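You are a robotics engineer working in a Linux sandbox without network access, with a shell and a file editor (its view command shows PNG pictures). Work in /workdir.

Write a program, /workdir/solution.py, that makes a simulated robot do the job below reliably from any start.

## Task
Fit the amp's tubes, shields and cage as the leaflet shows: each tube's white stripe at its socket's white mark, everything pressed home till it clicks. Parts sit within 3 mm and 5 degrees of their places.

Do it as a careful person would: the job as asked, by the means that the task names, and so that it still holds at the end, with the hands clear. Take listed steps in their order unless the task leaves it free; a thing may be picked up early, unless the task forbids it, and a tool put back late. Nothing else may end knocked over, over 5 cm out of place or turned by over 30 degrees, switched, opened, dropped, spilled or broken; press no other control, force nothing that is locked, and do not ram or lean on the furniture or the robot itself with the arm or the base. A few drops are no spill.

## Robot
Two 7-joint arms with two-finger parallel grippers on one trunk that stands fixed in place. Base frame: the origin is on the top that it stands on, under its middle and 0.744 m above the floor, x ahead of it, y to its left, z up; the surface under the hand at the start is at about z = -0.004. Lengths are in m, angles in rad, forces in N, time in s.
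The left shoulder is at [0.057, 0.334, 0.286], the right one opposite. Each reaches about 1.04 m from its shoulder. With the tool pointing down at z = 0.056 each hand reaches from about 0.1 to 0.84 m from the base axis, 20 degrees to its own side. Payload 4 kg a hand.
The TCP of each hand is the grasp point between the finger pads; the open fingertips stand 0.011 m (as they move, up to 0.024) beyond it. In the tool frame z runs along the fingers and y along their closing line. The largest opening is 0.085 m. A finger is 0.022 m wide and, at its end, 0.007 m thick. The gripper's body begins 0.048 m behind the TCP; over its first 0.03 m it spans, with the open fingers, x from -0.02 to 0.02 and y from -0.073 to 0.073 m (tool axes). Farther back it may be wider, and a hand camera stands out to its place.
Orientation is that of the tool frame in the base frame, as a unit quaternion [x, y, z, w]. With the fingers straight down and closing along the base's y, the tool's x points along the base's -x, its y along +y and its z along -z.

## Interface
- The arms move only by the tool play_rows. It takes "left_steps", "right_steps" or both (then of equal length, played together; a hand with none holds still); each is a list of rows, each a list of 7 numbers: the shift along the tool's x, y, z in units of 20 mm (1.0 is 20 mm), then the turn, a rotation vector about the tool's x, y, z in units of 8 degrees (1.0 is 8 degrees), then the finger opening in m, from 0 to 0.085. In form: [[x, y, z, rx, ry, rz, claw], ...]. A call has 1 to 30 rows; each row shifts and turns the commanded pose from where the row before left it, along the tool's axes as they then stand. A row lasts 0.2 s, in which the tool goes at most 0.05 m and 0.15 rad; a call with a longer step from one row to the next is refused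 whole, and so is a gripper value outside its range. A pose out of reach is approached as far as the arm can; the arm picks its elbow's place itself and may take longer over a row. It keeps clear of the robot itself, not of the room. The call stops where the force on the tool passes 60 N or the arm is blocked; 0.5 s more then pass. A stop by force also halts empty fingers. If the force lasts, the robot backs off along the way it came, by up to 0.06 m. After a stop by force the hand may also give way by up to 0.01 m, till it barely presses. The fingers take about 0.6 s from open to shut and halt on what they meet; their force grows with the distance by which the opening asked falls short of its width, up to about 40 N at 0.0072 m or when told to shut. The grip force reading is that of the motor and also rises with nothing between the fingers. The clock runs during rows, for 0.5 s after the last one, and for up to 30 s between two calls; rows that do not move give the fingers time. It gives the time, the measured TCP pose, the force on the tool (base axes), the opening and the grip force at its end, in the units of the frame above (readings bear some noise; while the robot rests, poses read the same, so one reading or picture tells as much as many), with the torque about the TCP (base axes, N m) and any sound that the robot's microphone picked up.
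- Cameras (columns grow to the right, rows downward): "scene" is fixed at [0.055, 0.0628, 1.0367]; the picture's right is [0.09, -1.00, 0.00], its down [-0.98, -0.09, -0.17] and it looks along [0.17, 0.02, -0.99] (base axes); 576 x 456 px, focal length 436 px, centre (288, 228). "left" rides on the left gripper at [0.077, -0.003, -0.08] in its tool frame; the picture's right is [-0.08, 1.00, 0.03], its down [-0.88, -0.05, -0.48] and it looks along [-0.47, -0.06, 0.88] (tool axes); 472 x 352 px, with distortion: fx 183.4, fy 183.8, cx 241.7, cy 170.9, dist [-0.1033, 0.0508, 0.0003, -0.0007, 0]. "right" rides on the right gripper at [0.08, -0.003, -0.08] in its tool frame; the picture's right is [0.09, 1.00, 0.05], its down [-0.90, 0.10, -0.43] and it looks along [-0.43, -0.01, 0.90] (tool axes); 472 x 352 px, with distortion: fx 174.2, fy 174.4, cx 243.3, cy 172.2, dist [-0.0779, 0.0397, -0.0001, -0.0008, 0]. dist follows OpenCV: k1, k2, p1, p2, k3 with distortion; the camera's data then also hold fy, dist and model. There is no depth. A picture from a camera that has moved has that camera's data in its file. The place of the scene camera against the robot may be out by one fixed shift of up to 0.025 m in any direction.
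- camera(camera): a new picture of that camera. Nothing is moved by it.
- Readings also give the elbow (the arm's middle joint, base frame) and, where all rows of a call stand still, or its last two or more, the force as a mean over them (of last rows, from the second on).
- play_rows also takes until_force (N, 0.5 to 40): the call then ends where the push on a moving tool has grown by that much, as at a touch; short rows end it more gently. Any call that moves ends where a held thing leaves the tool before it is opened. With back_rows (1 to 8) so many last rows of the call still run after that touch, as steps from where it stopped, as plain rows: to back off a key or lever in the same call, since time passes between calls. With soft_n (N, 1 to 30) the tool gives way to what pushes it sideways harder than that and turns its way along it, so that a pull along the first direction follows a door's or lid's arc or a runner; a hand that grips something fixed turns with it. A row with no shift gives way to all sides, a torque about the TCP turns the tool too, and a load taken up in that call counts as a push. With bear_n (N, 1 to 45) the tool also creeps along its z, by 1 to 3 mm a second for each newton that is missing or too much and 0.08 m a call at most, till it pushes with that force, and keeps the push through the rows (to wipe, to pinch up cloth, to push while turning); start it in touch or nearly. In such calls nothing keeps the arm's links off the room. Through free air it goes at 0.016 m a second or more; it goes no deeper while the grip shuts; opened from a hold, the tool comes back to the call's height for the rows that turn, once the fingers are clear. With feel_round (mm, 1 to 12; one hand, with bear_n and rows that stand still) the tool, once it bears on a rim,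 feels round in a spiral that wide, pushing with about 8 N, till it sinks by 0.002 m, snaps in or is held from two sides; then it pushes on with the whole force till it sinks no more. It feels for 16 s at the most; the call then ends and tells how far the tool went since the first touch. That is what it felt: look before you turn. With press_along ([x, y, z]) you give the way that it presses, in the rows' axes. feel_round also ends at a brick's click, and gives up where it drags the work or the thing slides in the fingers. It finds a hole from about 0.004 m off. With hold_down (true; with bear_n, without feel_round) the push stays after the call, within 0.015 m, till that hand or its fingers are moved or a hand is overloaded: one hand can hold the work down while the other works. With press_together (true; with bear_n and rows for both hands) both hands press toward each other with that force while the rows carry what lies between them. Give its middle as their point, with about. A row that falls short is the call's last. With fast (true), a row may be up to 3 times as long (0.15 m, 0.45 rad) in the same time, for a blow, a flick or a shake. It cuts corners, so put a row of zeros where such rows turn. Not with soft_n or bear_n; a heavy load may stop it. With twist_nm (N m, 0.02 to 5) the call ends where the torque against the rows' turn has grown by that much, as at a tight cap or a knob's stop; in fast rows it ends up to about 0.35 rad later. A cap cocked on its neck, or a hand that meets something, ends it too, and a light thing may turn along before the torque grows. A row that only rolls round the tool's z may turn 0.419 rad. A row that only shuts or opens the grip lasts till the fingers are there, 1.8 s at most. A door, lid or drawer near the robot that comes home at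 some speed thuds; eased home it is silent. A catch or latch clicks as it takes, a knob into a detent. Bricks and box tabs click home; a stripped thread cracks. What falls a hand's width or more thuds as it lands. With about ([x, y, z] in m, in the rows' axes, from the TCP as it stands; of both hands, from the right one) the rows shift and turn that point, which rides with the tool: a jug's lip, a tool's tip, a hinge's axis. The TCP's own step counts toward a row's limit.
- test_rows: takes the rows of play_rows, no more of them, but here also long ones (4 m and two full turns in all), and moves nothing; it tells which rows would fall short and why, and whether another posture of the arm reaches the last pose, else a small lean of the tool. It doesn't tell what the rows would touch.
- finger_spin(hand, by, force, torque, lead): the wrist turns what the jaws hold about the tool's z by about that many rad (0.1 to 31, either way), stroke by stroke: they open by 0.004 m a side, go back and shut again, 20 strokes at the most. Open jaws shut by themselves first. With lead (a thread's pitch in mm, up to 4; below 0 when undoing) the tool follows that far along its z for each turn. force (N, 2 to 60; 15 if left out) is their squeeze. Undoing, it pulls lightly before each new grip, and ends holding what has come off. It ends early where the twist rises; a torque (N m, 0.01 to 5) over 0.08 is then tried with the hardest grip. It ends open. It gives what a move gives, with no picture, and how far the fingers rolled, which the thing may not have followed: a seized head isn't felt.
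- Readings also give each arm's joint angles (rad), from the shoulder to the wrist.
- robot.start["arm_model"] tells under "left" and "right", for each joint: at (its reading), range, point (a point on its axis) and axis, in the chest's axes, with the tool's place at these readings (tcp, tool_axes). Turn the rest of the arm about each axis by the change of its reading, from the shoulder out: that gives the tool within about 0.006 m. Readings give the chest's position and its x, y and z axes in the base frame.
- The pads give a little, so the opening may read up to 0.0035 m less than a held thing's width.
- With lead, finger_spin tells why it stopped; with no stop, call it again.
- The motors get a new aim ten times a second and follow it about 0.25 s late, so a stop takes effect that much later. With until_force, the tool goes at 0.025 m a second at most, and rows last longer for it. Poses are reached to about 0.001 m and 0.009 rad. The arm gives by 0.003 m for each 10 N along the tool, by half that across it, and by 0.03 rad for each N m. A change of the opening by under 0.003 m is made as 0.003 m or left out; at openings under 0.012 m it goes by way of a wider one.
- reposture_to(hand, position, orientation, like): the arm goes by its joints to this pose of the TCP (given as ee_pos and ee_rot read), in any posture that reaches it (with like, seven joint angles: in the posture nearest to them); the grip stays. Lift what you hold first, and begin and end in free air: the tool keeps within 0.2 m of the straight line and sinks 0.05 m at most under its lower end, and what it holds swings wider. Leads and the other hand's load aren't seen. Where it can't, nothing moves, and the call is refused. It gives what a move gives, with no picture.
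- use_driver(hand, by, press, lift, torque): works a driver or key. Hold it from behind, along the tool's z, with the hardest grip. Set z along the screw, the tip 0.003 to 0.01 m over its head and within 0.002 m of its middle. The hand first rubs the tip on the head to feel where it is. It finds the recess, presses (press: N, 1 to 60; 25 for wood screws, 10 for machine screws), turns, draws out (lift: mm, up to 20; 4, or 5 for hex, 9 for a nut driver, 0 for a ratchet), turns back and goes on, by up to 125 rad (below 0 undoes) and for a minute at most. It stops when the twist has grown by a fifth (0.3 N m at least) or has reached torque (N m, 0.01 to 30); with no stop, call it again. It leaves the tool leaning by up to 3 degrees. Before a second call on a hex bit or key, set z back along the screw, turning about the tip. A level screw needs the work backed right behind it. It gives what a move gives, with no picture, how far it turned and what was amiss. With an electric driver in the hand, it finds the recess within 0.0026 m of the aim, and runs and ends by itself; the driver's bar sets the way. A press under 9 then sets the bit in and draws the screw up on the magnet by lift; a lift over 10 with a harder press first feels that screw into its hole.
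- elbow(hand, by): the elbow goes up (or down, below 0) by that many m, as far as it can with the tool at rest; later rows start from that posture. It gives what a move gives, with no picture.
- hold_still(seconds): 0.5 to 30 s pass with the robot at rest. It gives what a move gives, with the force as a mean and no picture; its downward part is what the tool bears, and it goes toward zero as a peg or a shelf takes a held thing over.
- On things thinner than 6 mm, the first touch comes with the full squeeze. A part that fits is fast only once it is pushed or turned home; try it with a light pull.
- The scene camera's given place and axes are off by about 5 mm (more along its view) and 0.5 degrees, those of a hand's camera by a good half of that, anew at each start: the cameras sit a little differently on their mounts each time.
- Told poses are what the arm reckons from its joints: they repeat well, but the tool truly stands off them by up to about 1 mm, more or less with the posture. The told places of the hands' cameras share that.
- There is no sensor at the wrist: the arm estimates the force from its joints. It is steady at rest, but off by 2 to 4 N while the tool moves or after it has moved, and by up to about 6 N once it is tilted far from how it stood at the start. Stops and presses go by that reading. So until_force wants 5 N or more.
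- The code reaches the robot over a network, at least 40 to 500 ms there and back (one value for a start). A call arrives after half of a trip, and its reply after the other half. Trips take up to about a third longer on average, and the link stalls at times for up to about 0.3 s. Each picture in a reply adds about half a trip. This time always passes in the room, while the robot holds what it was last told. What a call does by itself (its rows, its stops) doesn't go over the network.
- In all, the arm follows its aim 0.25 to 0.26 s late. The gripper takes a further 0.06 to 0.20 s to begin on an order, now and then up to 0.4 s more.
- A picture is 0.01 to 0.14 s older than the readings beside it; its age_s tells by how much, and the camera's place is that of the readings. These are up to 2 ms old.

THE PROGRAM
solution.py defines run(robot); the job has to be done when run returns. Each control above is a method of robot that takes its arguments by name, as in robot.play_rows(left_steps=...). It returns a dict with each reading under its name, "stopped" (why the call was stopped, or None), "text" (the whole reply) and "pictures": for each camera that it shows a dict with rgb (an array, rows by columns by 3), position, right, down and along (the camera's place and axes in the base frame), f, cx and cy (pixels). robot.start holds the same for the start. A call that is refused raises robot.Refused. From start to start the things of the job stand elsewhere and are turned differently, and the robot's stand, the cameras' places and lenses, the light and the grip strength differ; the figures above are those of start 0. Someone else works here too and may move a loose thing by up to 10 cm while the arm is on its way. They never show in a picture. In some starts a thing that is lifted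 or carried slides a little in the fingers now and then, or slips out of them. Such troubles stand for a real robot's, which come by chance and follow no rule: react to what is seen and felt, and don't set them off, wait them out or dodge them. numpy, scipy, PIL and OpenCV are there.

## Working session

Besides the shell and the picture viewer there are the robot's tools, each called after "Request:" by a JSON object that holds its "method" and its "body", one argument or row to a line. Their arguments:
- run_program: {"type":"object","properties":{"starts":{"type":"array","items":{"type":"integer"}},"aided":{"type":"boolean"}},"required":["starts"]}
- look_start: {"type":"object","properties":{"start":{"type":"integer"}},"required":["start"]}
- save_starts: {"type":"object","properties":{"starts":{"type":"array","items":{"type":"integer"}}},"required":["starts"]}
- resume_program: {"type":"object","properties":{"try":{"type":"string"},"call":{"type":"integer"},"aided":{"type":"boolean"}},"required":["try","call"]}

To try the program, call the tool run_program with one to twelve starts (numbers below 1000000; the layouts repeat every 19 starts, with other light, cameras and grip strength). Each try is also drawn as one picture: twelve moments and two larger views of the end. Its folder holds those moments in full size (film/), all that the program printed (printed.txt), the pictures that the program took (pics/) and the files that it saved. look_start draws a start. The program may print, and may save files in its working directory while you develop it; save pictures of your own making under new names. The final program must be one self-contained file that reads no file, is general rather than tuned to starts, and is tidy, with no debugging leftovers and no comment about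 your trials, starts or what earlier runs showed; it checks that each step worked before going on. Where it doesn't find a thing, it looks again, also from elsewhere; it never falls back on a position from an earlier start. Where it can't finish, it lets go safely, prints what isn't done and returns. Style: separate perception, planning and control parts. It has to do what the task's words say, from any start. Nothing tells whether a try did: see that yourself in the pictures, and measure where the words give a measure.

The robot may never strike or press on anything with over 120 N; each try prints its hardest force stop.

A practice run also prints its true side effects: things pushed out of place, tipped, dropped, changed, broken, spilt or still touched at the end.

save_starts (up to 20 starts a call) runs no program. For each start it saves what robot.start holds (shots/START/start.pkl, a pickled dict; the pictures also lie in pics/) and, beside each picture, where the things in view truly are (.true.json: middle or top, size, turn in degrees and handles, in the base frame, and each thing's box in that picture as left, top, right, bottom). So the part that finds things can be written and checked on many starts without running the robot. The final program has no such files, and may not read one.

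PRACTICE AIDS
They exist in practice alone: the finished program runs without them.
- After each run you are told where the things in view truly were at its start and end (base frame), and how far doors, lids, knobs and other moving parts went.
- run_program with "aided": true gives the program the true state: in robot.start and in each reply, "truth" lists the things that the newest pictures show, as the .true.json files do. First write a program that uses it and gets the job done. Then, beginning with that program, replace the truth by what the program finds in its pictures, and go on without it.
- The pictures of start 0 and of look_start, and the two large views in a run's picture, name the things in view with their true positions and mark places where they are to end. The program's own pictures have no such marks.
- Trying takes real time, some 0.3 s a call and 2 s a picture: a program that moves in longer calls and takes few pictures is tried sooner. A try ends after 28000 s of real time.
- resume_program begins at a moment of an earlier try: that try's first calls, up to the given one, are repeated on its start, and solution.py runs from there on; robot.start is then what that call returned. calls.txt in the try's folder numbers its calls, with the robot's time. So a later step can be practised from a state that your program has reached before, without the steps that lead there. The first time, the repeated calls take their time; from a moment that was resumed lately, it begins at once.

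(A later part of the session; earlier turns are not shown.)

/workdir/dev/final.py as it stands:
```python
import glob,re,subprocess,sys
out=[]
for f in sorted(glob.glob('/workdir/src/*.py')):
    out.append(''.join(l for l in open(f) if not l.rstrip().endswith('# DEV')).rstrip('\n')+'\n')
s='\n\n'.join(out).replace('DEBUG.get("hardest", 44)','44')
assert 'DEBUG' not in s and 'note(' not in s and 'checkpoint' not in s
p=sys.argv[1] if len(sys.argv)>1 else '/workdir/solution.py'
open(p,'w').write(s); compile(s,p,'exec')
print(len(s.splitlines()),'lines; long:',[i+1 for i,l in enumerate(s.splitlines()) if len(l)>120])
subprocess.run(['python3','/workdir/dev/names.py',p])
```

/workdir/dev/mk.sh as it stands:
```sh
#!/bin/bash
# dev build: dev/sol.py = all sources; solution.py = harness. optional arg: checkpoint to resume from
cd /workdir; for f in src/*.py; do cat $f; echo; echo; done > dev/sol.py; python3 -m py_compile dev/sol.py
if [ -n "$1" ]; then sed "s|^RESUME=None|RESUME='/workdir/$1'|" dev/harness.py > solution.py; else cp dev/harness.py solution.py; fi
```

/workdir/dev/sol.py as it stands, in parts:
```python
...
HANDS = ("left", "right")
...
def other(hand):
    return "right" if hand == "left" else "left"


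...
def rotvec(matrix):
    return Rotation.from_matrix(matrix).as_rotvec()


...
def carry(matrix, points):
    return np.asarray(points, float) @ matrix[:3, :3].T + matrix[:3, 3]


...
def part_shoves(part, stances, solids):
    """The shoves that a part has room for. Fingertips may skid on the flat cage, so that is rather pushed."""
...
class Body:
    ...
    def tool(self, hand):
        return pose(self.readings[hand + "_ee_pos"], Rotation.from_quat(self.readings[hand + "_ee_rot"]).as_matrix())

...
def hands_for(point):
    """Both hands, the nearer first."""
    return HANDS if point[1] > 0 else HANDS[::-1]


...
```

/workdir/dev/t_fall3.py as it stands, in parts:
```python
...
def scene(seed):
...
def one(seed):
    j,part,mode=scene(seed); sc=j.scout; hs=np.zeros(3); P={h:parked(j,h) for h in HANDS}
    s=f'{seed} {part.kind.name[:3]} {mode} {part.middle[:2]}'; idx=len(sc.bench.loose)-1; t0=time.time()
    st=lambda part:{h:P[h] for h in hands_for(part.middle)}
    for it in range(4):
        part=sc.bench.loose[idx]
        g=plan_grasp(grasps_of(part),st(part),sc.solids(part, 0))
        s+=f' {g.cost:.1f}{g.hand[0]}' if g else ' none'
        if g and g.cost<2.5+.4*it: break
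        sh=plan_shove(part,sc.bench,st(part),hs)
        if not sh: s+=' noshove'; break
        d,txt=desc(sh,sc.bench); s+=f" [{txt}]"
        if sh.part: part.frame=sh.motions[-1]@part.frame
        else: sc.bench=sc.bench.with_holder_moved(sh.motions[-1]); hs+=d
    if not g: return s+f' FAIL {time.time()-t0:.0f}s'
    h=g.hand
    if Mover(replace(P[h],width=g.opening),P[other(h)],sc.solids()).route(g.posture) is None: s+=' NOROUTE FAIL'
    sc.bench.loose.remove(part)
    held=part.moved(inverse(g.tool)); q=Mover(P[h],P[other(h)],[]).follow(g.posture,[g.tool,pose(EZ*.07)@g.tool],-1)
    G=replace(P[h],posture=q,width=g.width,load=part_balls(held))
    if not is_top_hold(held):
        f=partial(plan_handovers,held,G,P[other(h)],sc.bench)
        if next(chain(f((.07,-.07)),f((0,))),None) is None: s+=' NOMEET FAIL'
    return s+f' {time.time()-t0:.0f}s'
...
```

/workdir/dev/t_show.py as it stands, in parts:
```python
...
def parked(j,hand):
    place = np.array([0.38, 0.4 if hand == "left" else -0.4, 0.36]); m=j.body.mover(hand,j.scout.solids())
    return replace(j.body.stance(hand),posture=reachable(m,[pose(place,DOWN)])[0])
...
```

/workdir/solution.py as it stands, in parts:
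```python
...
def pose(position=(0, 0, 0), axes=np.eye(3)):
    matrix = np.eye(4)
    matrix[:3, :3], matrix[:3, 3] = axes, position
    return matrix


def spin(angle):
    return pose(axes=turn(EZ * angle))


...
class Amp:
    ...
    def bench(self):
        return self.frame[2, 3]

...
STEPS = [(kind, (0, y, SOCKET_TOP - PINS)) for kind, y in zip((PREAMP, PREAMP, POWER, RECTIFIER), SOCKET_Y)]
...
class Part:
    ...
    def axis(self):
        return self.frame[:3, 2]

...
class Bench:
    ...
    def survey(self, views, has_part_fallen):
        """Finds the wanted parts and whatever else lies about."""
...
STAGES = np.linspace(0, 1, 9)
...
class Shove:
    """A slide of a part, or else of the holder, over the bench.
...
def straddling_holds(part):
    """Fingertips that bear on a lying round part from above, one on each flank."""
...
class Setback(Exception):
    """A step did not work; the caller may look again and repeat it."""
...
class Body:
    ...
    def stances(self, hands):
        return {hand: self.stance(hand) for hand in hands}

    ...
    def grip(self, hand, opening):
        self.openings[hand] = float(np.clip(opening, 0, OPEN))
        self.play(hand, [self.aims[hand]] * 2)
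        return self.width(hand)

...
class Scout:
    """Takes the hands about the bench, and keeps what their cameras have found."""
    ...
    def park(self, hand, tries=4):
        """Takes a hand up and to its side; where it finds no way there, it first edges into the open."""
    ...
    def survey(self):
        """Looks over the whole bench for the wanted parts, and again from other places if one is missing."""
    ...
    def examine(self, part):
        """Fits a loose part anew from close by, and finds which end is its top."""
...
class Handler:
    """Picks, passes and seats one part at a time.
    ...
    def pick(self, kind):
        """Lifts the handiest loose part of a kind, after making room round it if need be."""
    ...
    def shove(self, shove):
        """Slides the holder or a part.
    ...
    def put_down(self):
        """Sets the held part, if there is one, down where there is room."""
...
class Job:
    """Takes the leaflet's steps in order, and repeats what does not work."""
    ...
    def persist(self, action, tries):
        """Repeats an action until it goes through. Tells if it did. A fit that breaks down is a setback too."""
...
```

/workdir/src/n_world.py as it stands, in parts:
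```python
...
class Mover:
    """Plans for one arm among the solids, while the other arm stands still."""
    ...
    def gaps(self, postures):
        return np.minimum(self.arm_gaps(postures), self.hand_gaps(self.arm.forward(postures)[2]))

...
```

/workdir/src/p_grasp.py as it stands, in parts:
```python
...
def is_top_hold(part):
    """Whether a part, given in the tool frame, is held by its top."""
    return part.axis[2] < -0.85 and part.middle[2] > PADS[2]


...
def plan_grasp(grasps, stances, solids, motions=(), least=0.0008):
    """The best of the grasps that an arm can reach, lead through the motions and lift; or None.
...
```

View /workdir/v/a.png

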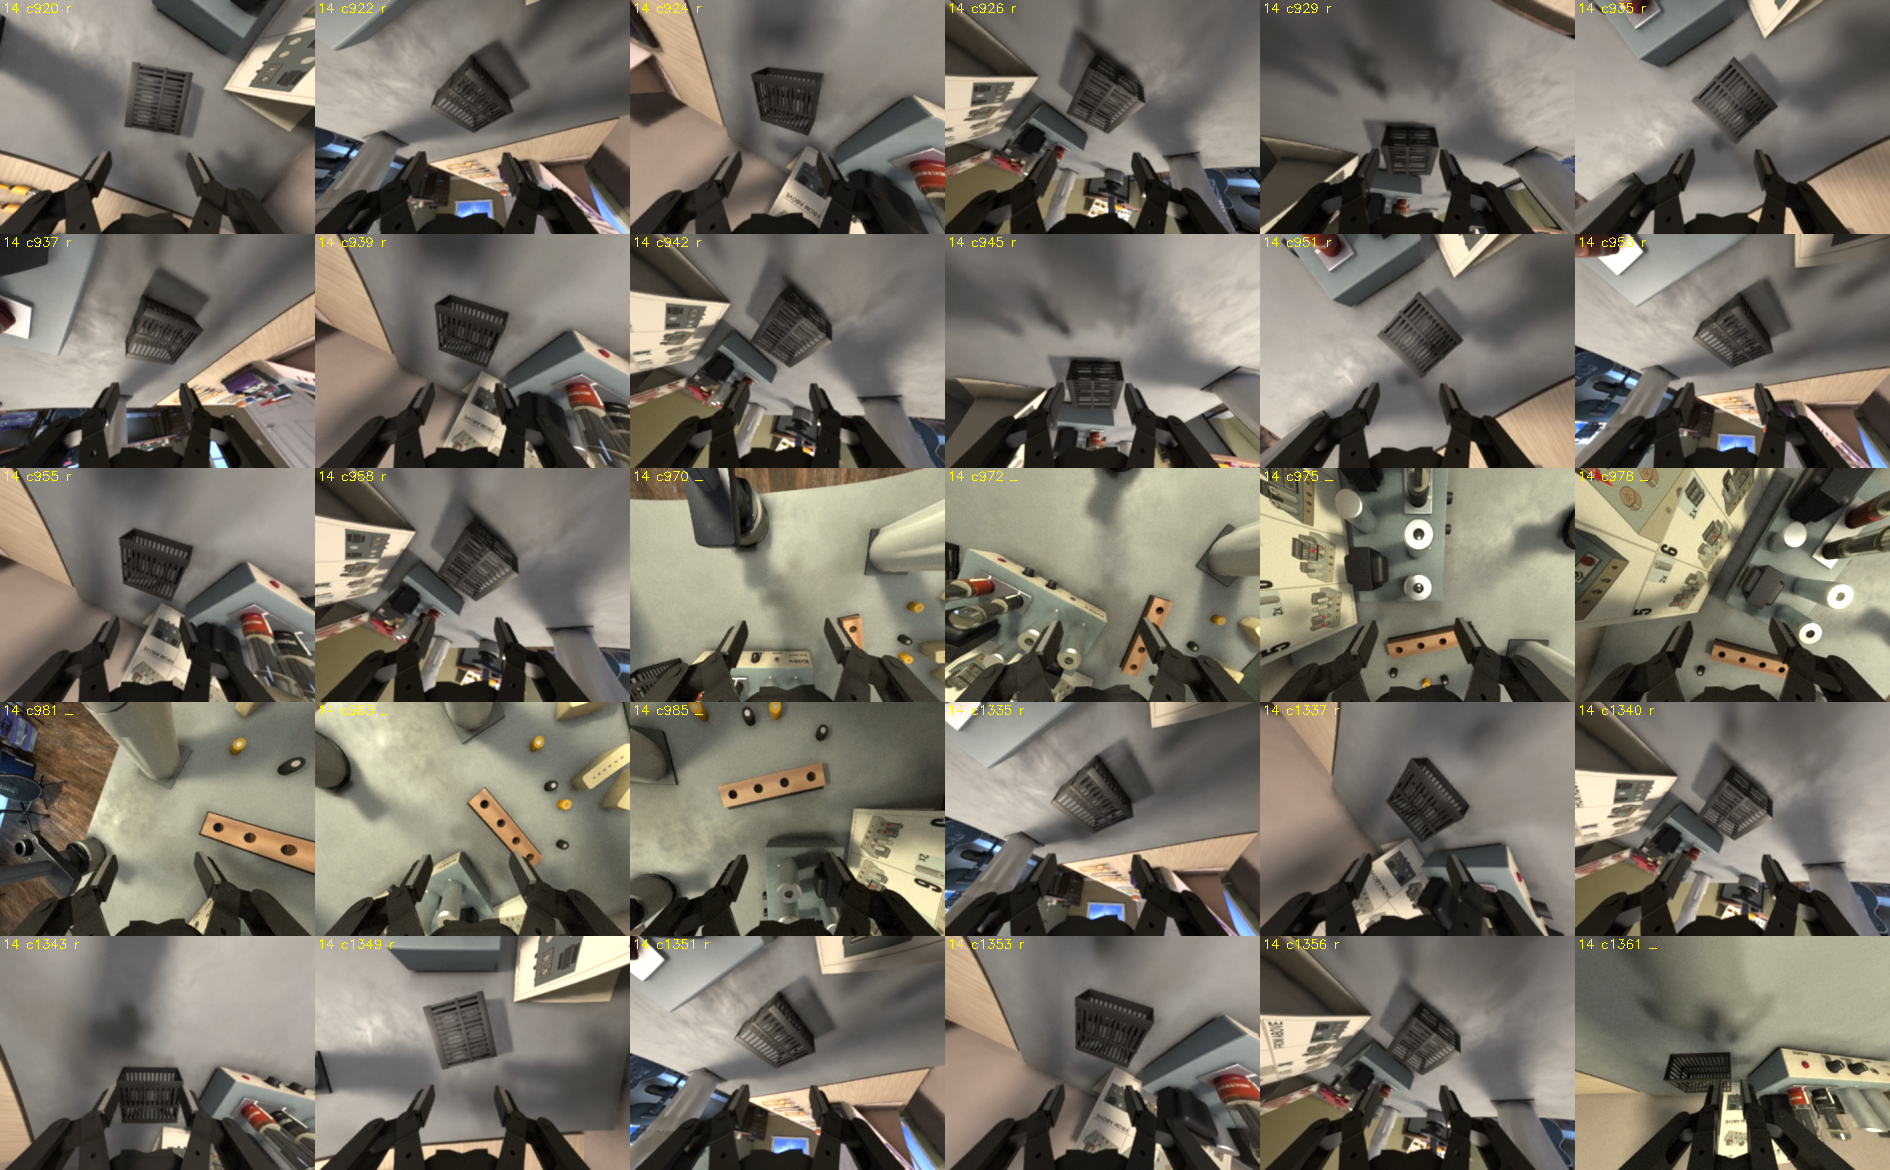

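```bash
cd /workdir && cat /tmp/fall3.txt | head -40; ps aux | grep t_fall | head
```

```text
0 shi lie [0.06 0.4 ] none [press:l 2.0 28,11,0] 3.6l [press:l 1.9 30,-1,0] 0.8l 5s
1 shi lie [0.02 0.25] none [press:l 2.6 25,-43,0] 1.5r 1s
2 shi lie [ 0.13 -0.35] none [press:r 2.0 13,-7,30] 1.9l 1s
3 shi lie [ 0.09 -0.26] none [press:r 2.0 35,36,0] 1.5l 1s
4 shi up [ 0.03 -0.07] none [grip:l 1.6 29,-75,0] 0.9l 1s
5 shi lie [ 0.13 -0.33] none [press:r 1.9 25,17,0] 1.2r 1s
6 shi up [ 0.04 -0.26] none noshove FAIL 0s
7 shi lie [0.11 0.41] 1.8l 1s
8 shi lie [0.07 0.24] 2.3r 1s
9 shi lie [ 0.13 -0.34] none [press:r 1.9 45,21,0] 1.3l 1s
10 shi lie [ 0.07 -0.02] none [press:l 3.8 13,-7,-30] 1.3r 2s
11 pow lie [ 0.07 -0.41] none [press:r 2.0 29,-6,0] none [press:r 1.9 29,6,60] 1.6r 5s
12 shi lie [0.07 0.02] none [press:l 3.8 13,8,30] 1.2l 2s
13 shi lie [ 0.06 -0.05] none [press:l 2.3 5,-14,-30] 1.2r 1s
14 pow lie [ 0.07 -0.03] none [press:r 3.8 48,12,-30] 0.5r 1s
15 shi lie [ 0.03 -0.07] 2.1r 1s
16 shi lie [ 0.05 -0.07] 0.8r 1s
17 shi lie [ 0.13 -0.34] none [press:r 2.0 17,47,0] 1.2r 2s
18 shi lie [0.13 0.39] none [press:l 2.0 8,13,60] 1.6r 2s
19 shi lie [0.13 0.38] none [press:l 2.0 24,-18,30] 1.5r 1s
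20 shi lie [0.14 0.32] 5.3l [press:l 1.9 8,-13,0] 1.3l 2s
21 rec lie [ 0.08 -0.03] none [press:l 2.6 41,29,0] 1.8r 1s
22 shi up [0.13 0.28] none [grip:l 0.9 42,-27,0] 1.0r 0s
agent    21164  0.0  0.0   4320  2668 ?        S    21:58   0:00 grep t_fall
```

```bash
cd /workdir && kill -- -$(cat /tmp/bash_jobs.1000/cd1a0f6ef07d/pid); cat > dev/x23.py <<'E'
exec(open('/workdir/dev/t_fall3.py').read().split("if __name__=='__main__':")[0])
import cProfile,pstats,signal
j,part,mode=scene(int(sys.argv[1])); print(part.kind.name,mode,part.middle,part.axis)
sc=j.scout; P={h:parked(j,h) for h in HANDS}; st={h:P[h] for h in hands_for(part.middle)}
solids=sc.solids(part,0)
t=time.time(); S=list(part_shoves(part,st,solids)); print(len(S),time.time()-t)
for s in S[::max(1,len(S)//12)]:
    t=time.time(); g=plan_grasp(s.holds,st,solids,s.motions); print(np.round(1000*(carry(s.motions[-1],part.middle)-part.middle)[:2]),round(np.degrees(rotvec(s.motions[-1][:3,:3])[2])),g and g.cost,round(time.time()-t,2))
def h(*a): raise KeyboardInterrupt
signal.signal(signal.SIGALRM,h); signal.alarm(90)
pr=cProfile.Profile(); pr.enable()
try: print(one(int(sys.argv[1])))
except KeyboardInterrupt: pass
pr.disable(); pstats.Stats(pr).sort_stats('cumtime').print_stats(12)
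E
python3 dev/x23.py 23 | cut -c1-150
```

```text
preamp tube lie [0.07 0.4  0.01] [-1.   -0.03  0.  ]
17 0.1315138339996338
[-0. 15.] -30 2.205300416144146 0.13
[-0. 15.] 0 2.205300416144146 0.14
[-0. 15.] 30 2.205300416144146 0.13
[ 5. 14.] -30 2.205300416144146 0.12
[ 5. 14.] 0 2.205300416144146 0.12
[ 5. 14.] 30 2.205300416144146 0.11
[10. 11.] -30 2.205300416144146 0.11
[10. 11.] 0 2.205300416144146 0.11
[14.  6.] 0 2.205300416144146 0.11
[15.  0.] 0 2.205300416144146 0.12
[27. 12.] -30 2.205300416144146 0.12
[27. 12.] 0 2.205300416144146 0.12
[27. 12.] 30 2.217668837220499 0.13
[30.  1.] 0 2.205300416144146 0.11
[50.  2.] 0 2.205300416144146 0.11
[80.  3.] -30 2.205300416144146 0.12
[80.  3.] 0 2.205300416144146 0.11
         39037644 function calls (38941643 primitive calls) in 89.997 seconds

   Ordered by: cumulative time
   List reduced from 362 to 12 due to restriction <12>

   ncalls  tottime  percall  cumtime  percall filename:lineno(function)
       21    0.016    0.001  168.472    8.022 /workdir/src/n_world.py:201(route)
        1    0.001    0.001   90.000   90.000 {built-in method builtins.next}
       21    0.618    0.029   85.809    4.086 /workdir/src/n_world.py:219(_search)
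        1    0.000    0.000   84.373   84.373 /workdir/src/p_grasp.py:194(plan_handovers)
    10425    0.256    0.000   80.011    0.008 /workdir/src/n_world.py:207(is_clear)
142766/46768    0.085    0.000   79.098    0.002 {built-in method builtins.all}
    25495    0.112    0.000   76.850    0.003 /workdir/src/n_world.py:211(<genexpr>)
    15092    0.110    0.000   76.768    0.005 /workdir/src/n_world.py:167(gaps)
    62003    7.649    0.000   49.222    0.001 /workdir/src/n_world.py:79(gap_to_solids)
    15457    0.324    0.000   38.627    0.002 /workdir/src/n_world.py:148(arm_gaps)
1371769/1371768   18.840    0.000   37.211    0.000 /workdir/src/a_head.py:120(distance)
    15257    0.109    0.000   36.432    0.002 /workdir/src/n_world.py:162(hand_gaps)
```

```bash
cd /workdir && sed -n 181,264p src/p_grasp.py; cat >> dev/x23.py <<'E'
E
cat > dev/x23b.py <<'E'
s=open('/workdir/dev/t_fall3.py').read().split("if __name__=='__main__':")[0]
s=s.replace("    if not is_top_hold(held):","    print(s,g.posture,q,g.tool[:3,3],g.tool[:3,2],Mover(G,P[other(h)],sc.solids()).gaps(q[None])); return\n    if not is_top_hold(held):")
exec(s); one(int(sys.argv[1]))
E
python3 dev/x23b.py 23
```

```text
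def plan_receipt(part, giver, taker, solids):
    """How the taker gets at the part that the giver holds as it stands, or None."""
    giver_tool = giver.arm.forward(giver.posture)[2][0]
    mover = Mover(replace(taker, width=2 * part.radius + 0.022), replace(giver, load=NO_BALLS), solids)
    found = []
    for grasp in receiving_grasps(part, giver_tool):
        if mover.hand_gaps(np.array([grasp.tool, grasp.approach])).min() > 0.002:
            posture, effort = reachable(mover, [grasp.approach, grasp.tool], 2)
            if posture is not None:
                found.append(replace(grasp, cost=grasp.cost + 0.3 * effort, posture=posture))
    return min(found, key=lambda grasp: grasp.cost, default=None)


def plan_handovers(held, giver, taker, bench, swings):
    """Tool poses and postures in which the giver can offer its part: low, over free bench in front of the amp.

    The taker gets at the part also if that swings between the pads by any of the given angles.
    """
    top_hand, downward = (giver, EX) if is_top_hold(held) else (taker, EZ)
    solids = room(bench, 0.04) + bench.solids()
    side, mover, offers = np.sign(top_hand.arm.shoulder[1]), Mover(giver, taker, solids), []
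    for spot in grid((0.21, 0.27, 0.33), side * np.array([-0.16, -0.08, 0]), [bench.amp.bench]):
        crowding = ramp(min(solid.distance(spot + 0.01 * EZ) for solid in bench.solids()), 0.09, 0)
        for z, azimuth, elevation, roll in grid((0.15, 0.21, 0.28), (90, 65), (10, 40, 70), (0, 40, -40, 90, -90)):
            axis = bearing(side * np.radians(azimuth), np.radians(elevation))
            axes = axes_from(axis, -EZ) @ turn(EZ * np.radians(roll)) @ axes_from(held.axis, downward).T
            tool = pose(spot + EZ * z - axes @ held.middle, axes)
            offers.append((8 * spot[0] + 10 * z + 0.7 * crowding + abs(roll) / 60 + abs(elevation - 25) / 60, tool))
    gaps = mover.hand_gaps(np.array([tool for _, tool in offers]))
    for _, tool in sorted((offer for offer, gap in zip(offers, gaps) if gap > 0.03), key=lambda offer: offer[0]):
        reach = receiving_grasps(held.moved(tool), tool)[0]
        if not (giver.arm.has_room_for(tool @ pose(EZ * -0.06)) and taker.arm.has_room_for(reach.approach)):
            continue
        body = np.array([(0, 0, -back, 0.075) for back in (0.08, 0.16, 0.24)])
        if gap_to_solids(place_balls(reach.tool, body), solids)[0] < 0.01:
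            continue
        posture, _ = reachable(mover, [tool, tool @ pose(EZ * -0.06)], 2)
        swung = (held.moved(tool @ expm(pivot(PADS, EY * angle))) for angle in swings)
        if (posture is not None and all(plan_receipt(p, replace(giver, posture=posture), taker, solids) for p in swung)
                and mover.route(posture)):
            yield tool, posture


def plan_showings(held, holder, watcher, solids, bench_height):
    """Poses in which the holder can turn its part a full turn before the watcher's camera.

    Yields a tool pose with its posture for each of the two; the holder's last joint is wound back.
    """
    side, mover = np.sign(watcher.arm.shoulder[1]), Mover(holder, watcher, solids)
    distance = {CAGE: 0.21, SHIELD: 0.15}.get(held.kind, 0.125)
    for z, y, x, elevation, azimuth in grid((0.09, 0.14, 0.2), (0.04, -0.03, -0.1), (0.21, 0.27),
                                            (45, 65), (70, 110, 40)):
        foot = np.array([x, side * y, bench_height + z])
        axes = axes_from(bearing(side * np.radians(azimuth), -np.radians(elevation)), EZ)
        tool = pose(foot, axes) @ pose(EZ * -max(held.frame[2, 3], 0.06))
        turning = np.array([tool @ spin(angle) for angle in angles_to(360, 30)])
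        postures = [posture for posture in mover.options(tool, 0.03)[0] if posture[5] > 0.6]
        if not postures or mover.hand_gaps(turning).min() < 0.025:
            continue
        posture = np.append(postures[0][:6], np.copysign(2.79, holder.posture[6]))
        tool = tool @ spin(holder.arm.signs[6] * (posture[6] - postures[0][6]))
        wide = mover.hand[mover.hand[:, 3] > 0.0095]
        sweep = np.vstack([replace(holder, posture=posture).balls(), place_balls(turning, wide).reshape(-1, 4)])
        target = foot - 0.025 * axes[:, 2]
        offsets = in_plain_sight(target, [(distance + more) * axes @ bearing(np.radians(around), np.radians(ahead))
                                          for more, ahead, around in grid((0, 0.025), (0, 15), (0, 35, -35))], solids)
        for view in Mover(watcher, holder, solids, sweep).viewpoints(target, offsets, range(0, 360, 30))[:1]:
            if mover.route(posture) and Mover(watcher, replace(holder, posture=posture), solids).route(view[1]):
                yield (tool, posture), view


def plan_placing(held, frames, rise, mover):
    """The tool pose that puts a held part at one of the frames, and the posture for a rise above it."""
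    found = []
    for frame in frames:
        tool = frame @ inverse(held.frame)
        above = pose(EZ * rise) @ tool
        if mover.hand_gaps(above[None])[0] > 0.003:
            posture, effort = reachable(mover, [above, pose(EZ * -0.012) @ tool])
            if posture is not None:
                found.append((effort, tool, posture))
    return min(found, key=lambda option: option[0])[1:] if found else None


23 pre lie [0.07 0.4 ] none [press:l 2.2 80,3,-30] 1.7r NOROUTE FAIL [-1.67 -1.34 -1.88  0.48 -1.45  1.65 -1.53] [-1.66 -1.34 -1.88  0.43 -1.46  1.65 -1.58] [0.16 0.4  0.02] [-0.23  0.12 -0.97] [0.02]
```

```bash
cd /workdir && sed -i "s/is None: s+=' NOROUTE FAIL'/is None: return s+' NOROUTE FAIL'/" dev/t_fall*.py && (time timeout 560 python3 dev/t_fall3.py 0 300) > /tmp/fall3.txt 2>&1; grep -c . /tmp/fall3.txt; grep -E "FAIL|noshove|real|Error" /tmp/fall3.txt
```

```text
146
6 shi up [ 0.04 -0.26] none noshove FAIL 0s
23 pre lie [0.07 0.4 ] none [press:l 2.2 80,3,-30] 1.7r NOROUTE FAIL
25 shi lie [0.04 0.4 ] none noshove FAIL 2s
53 shi lie [0.06 0.41] none noshove FAIL 2s
65 pow lie [0.05 0.4 ] none noshove FAIL 2s
75 shi up [ 0.08 -0.41] none noshove FAIL 0s
97 pow lie [ 0.02 -0.52] none noshove FAIL 3s
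105 rec lie [0.01 0.4 ] none noshove FAIL 2s
real	9m20.013s
```

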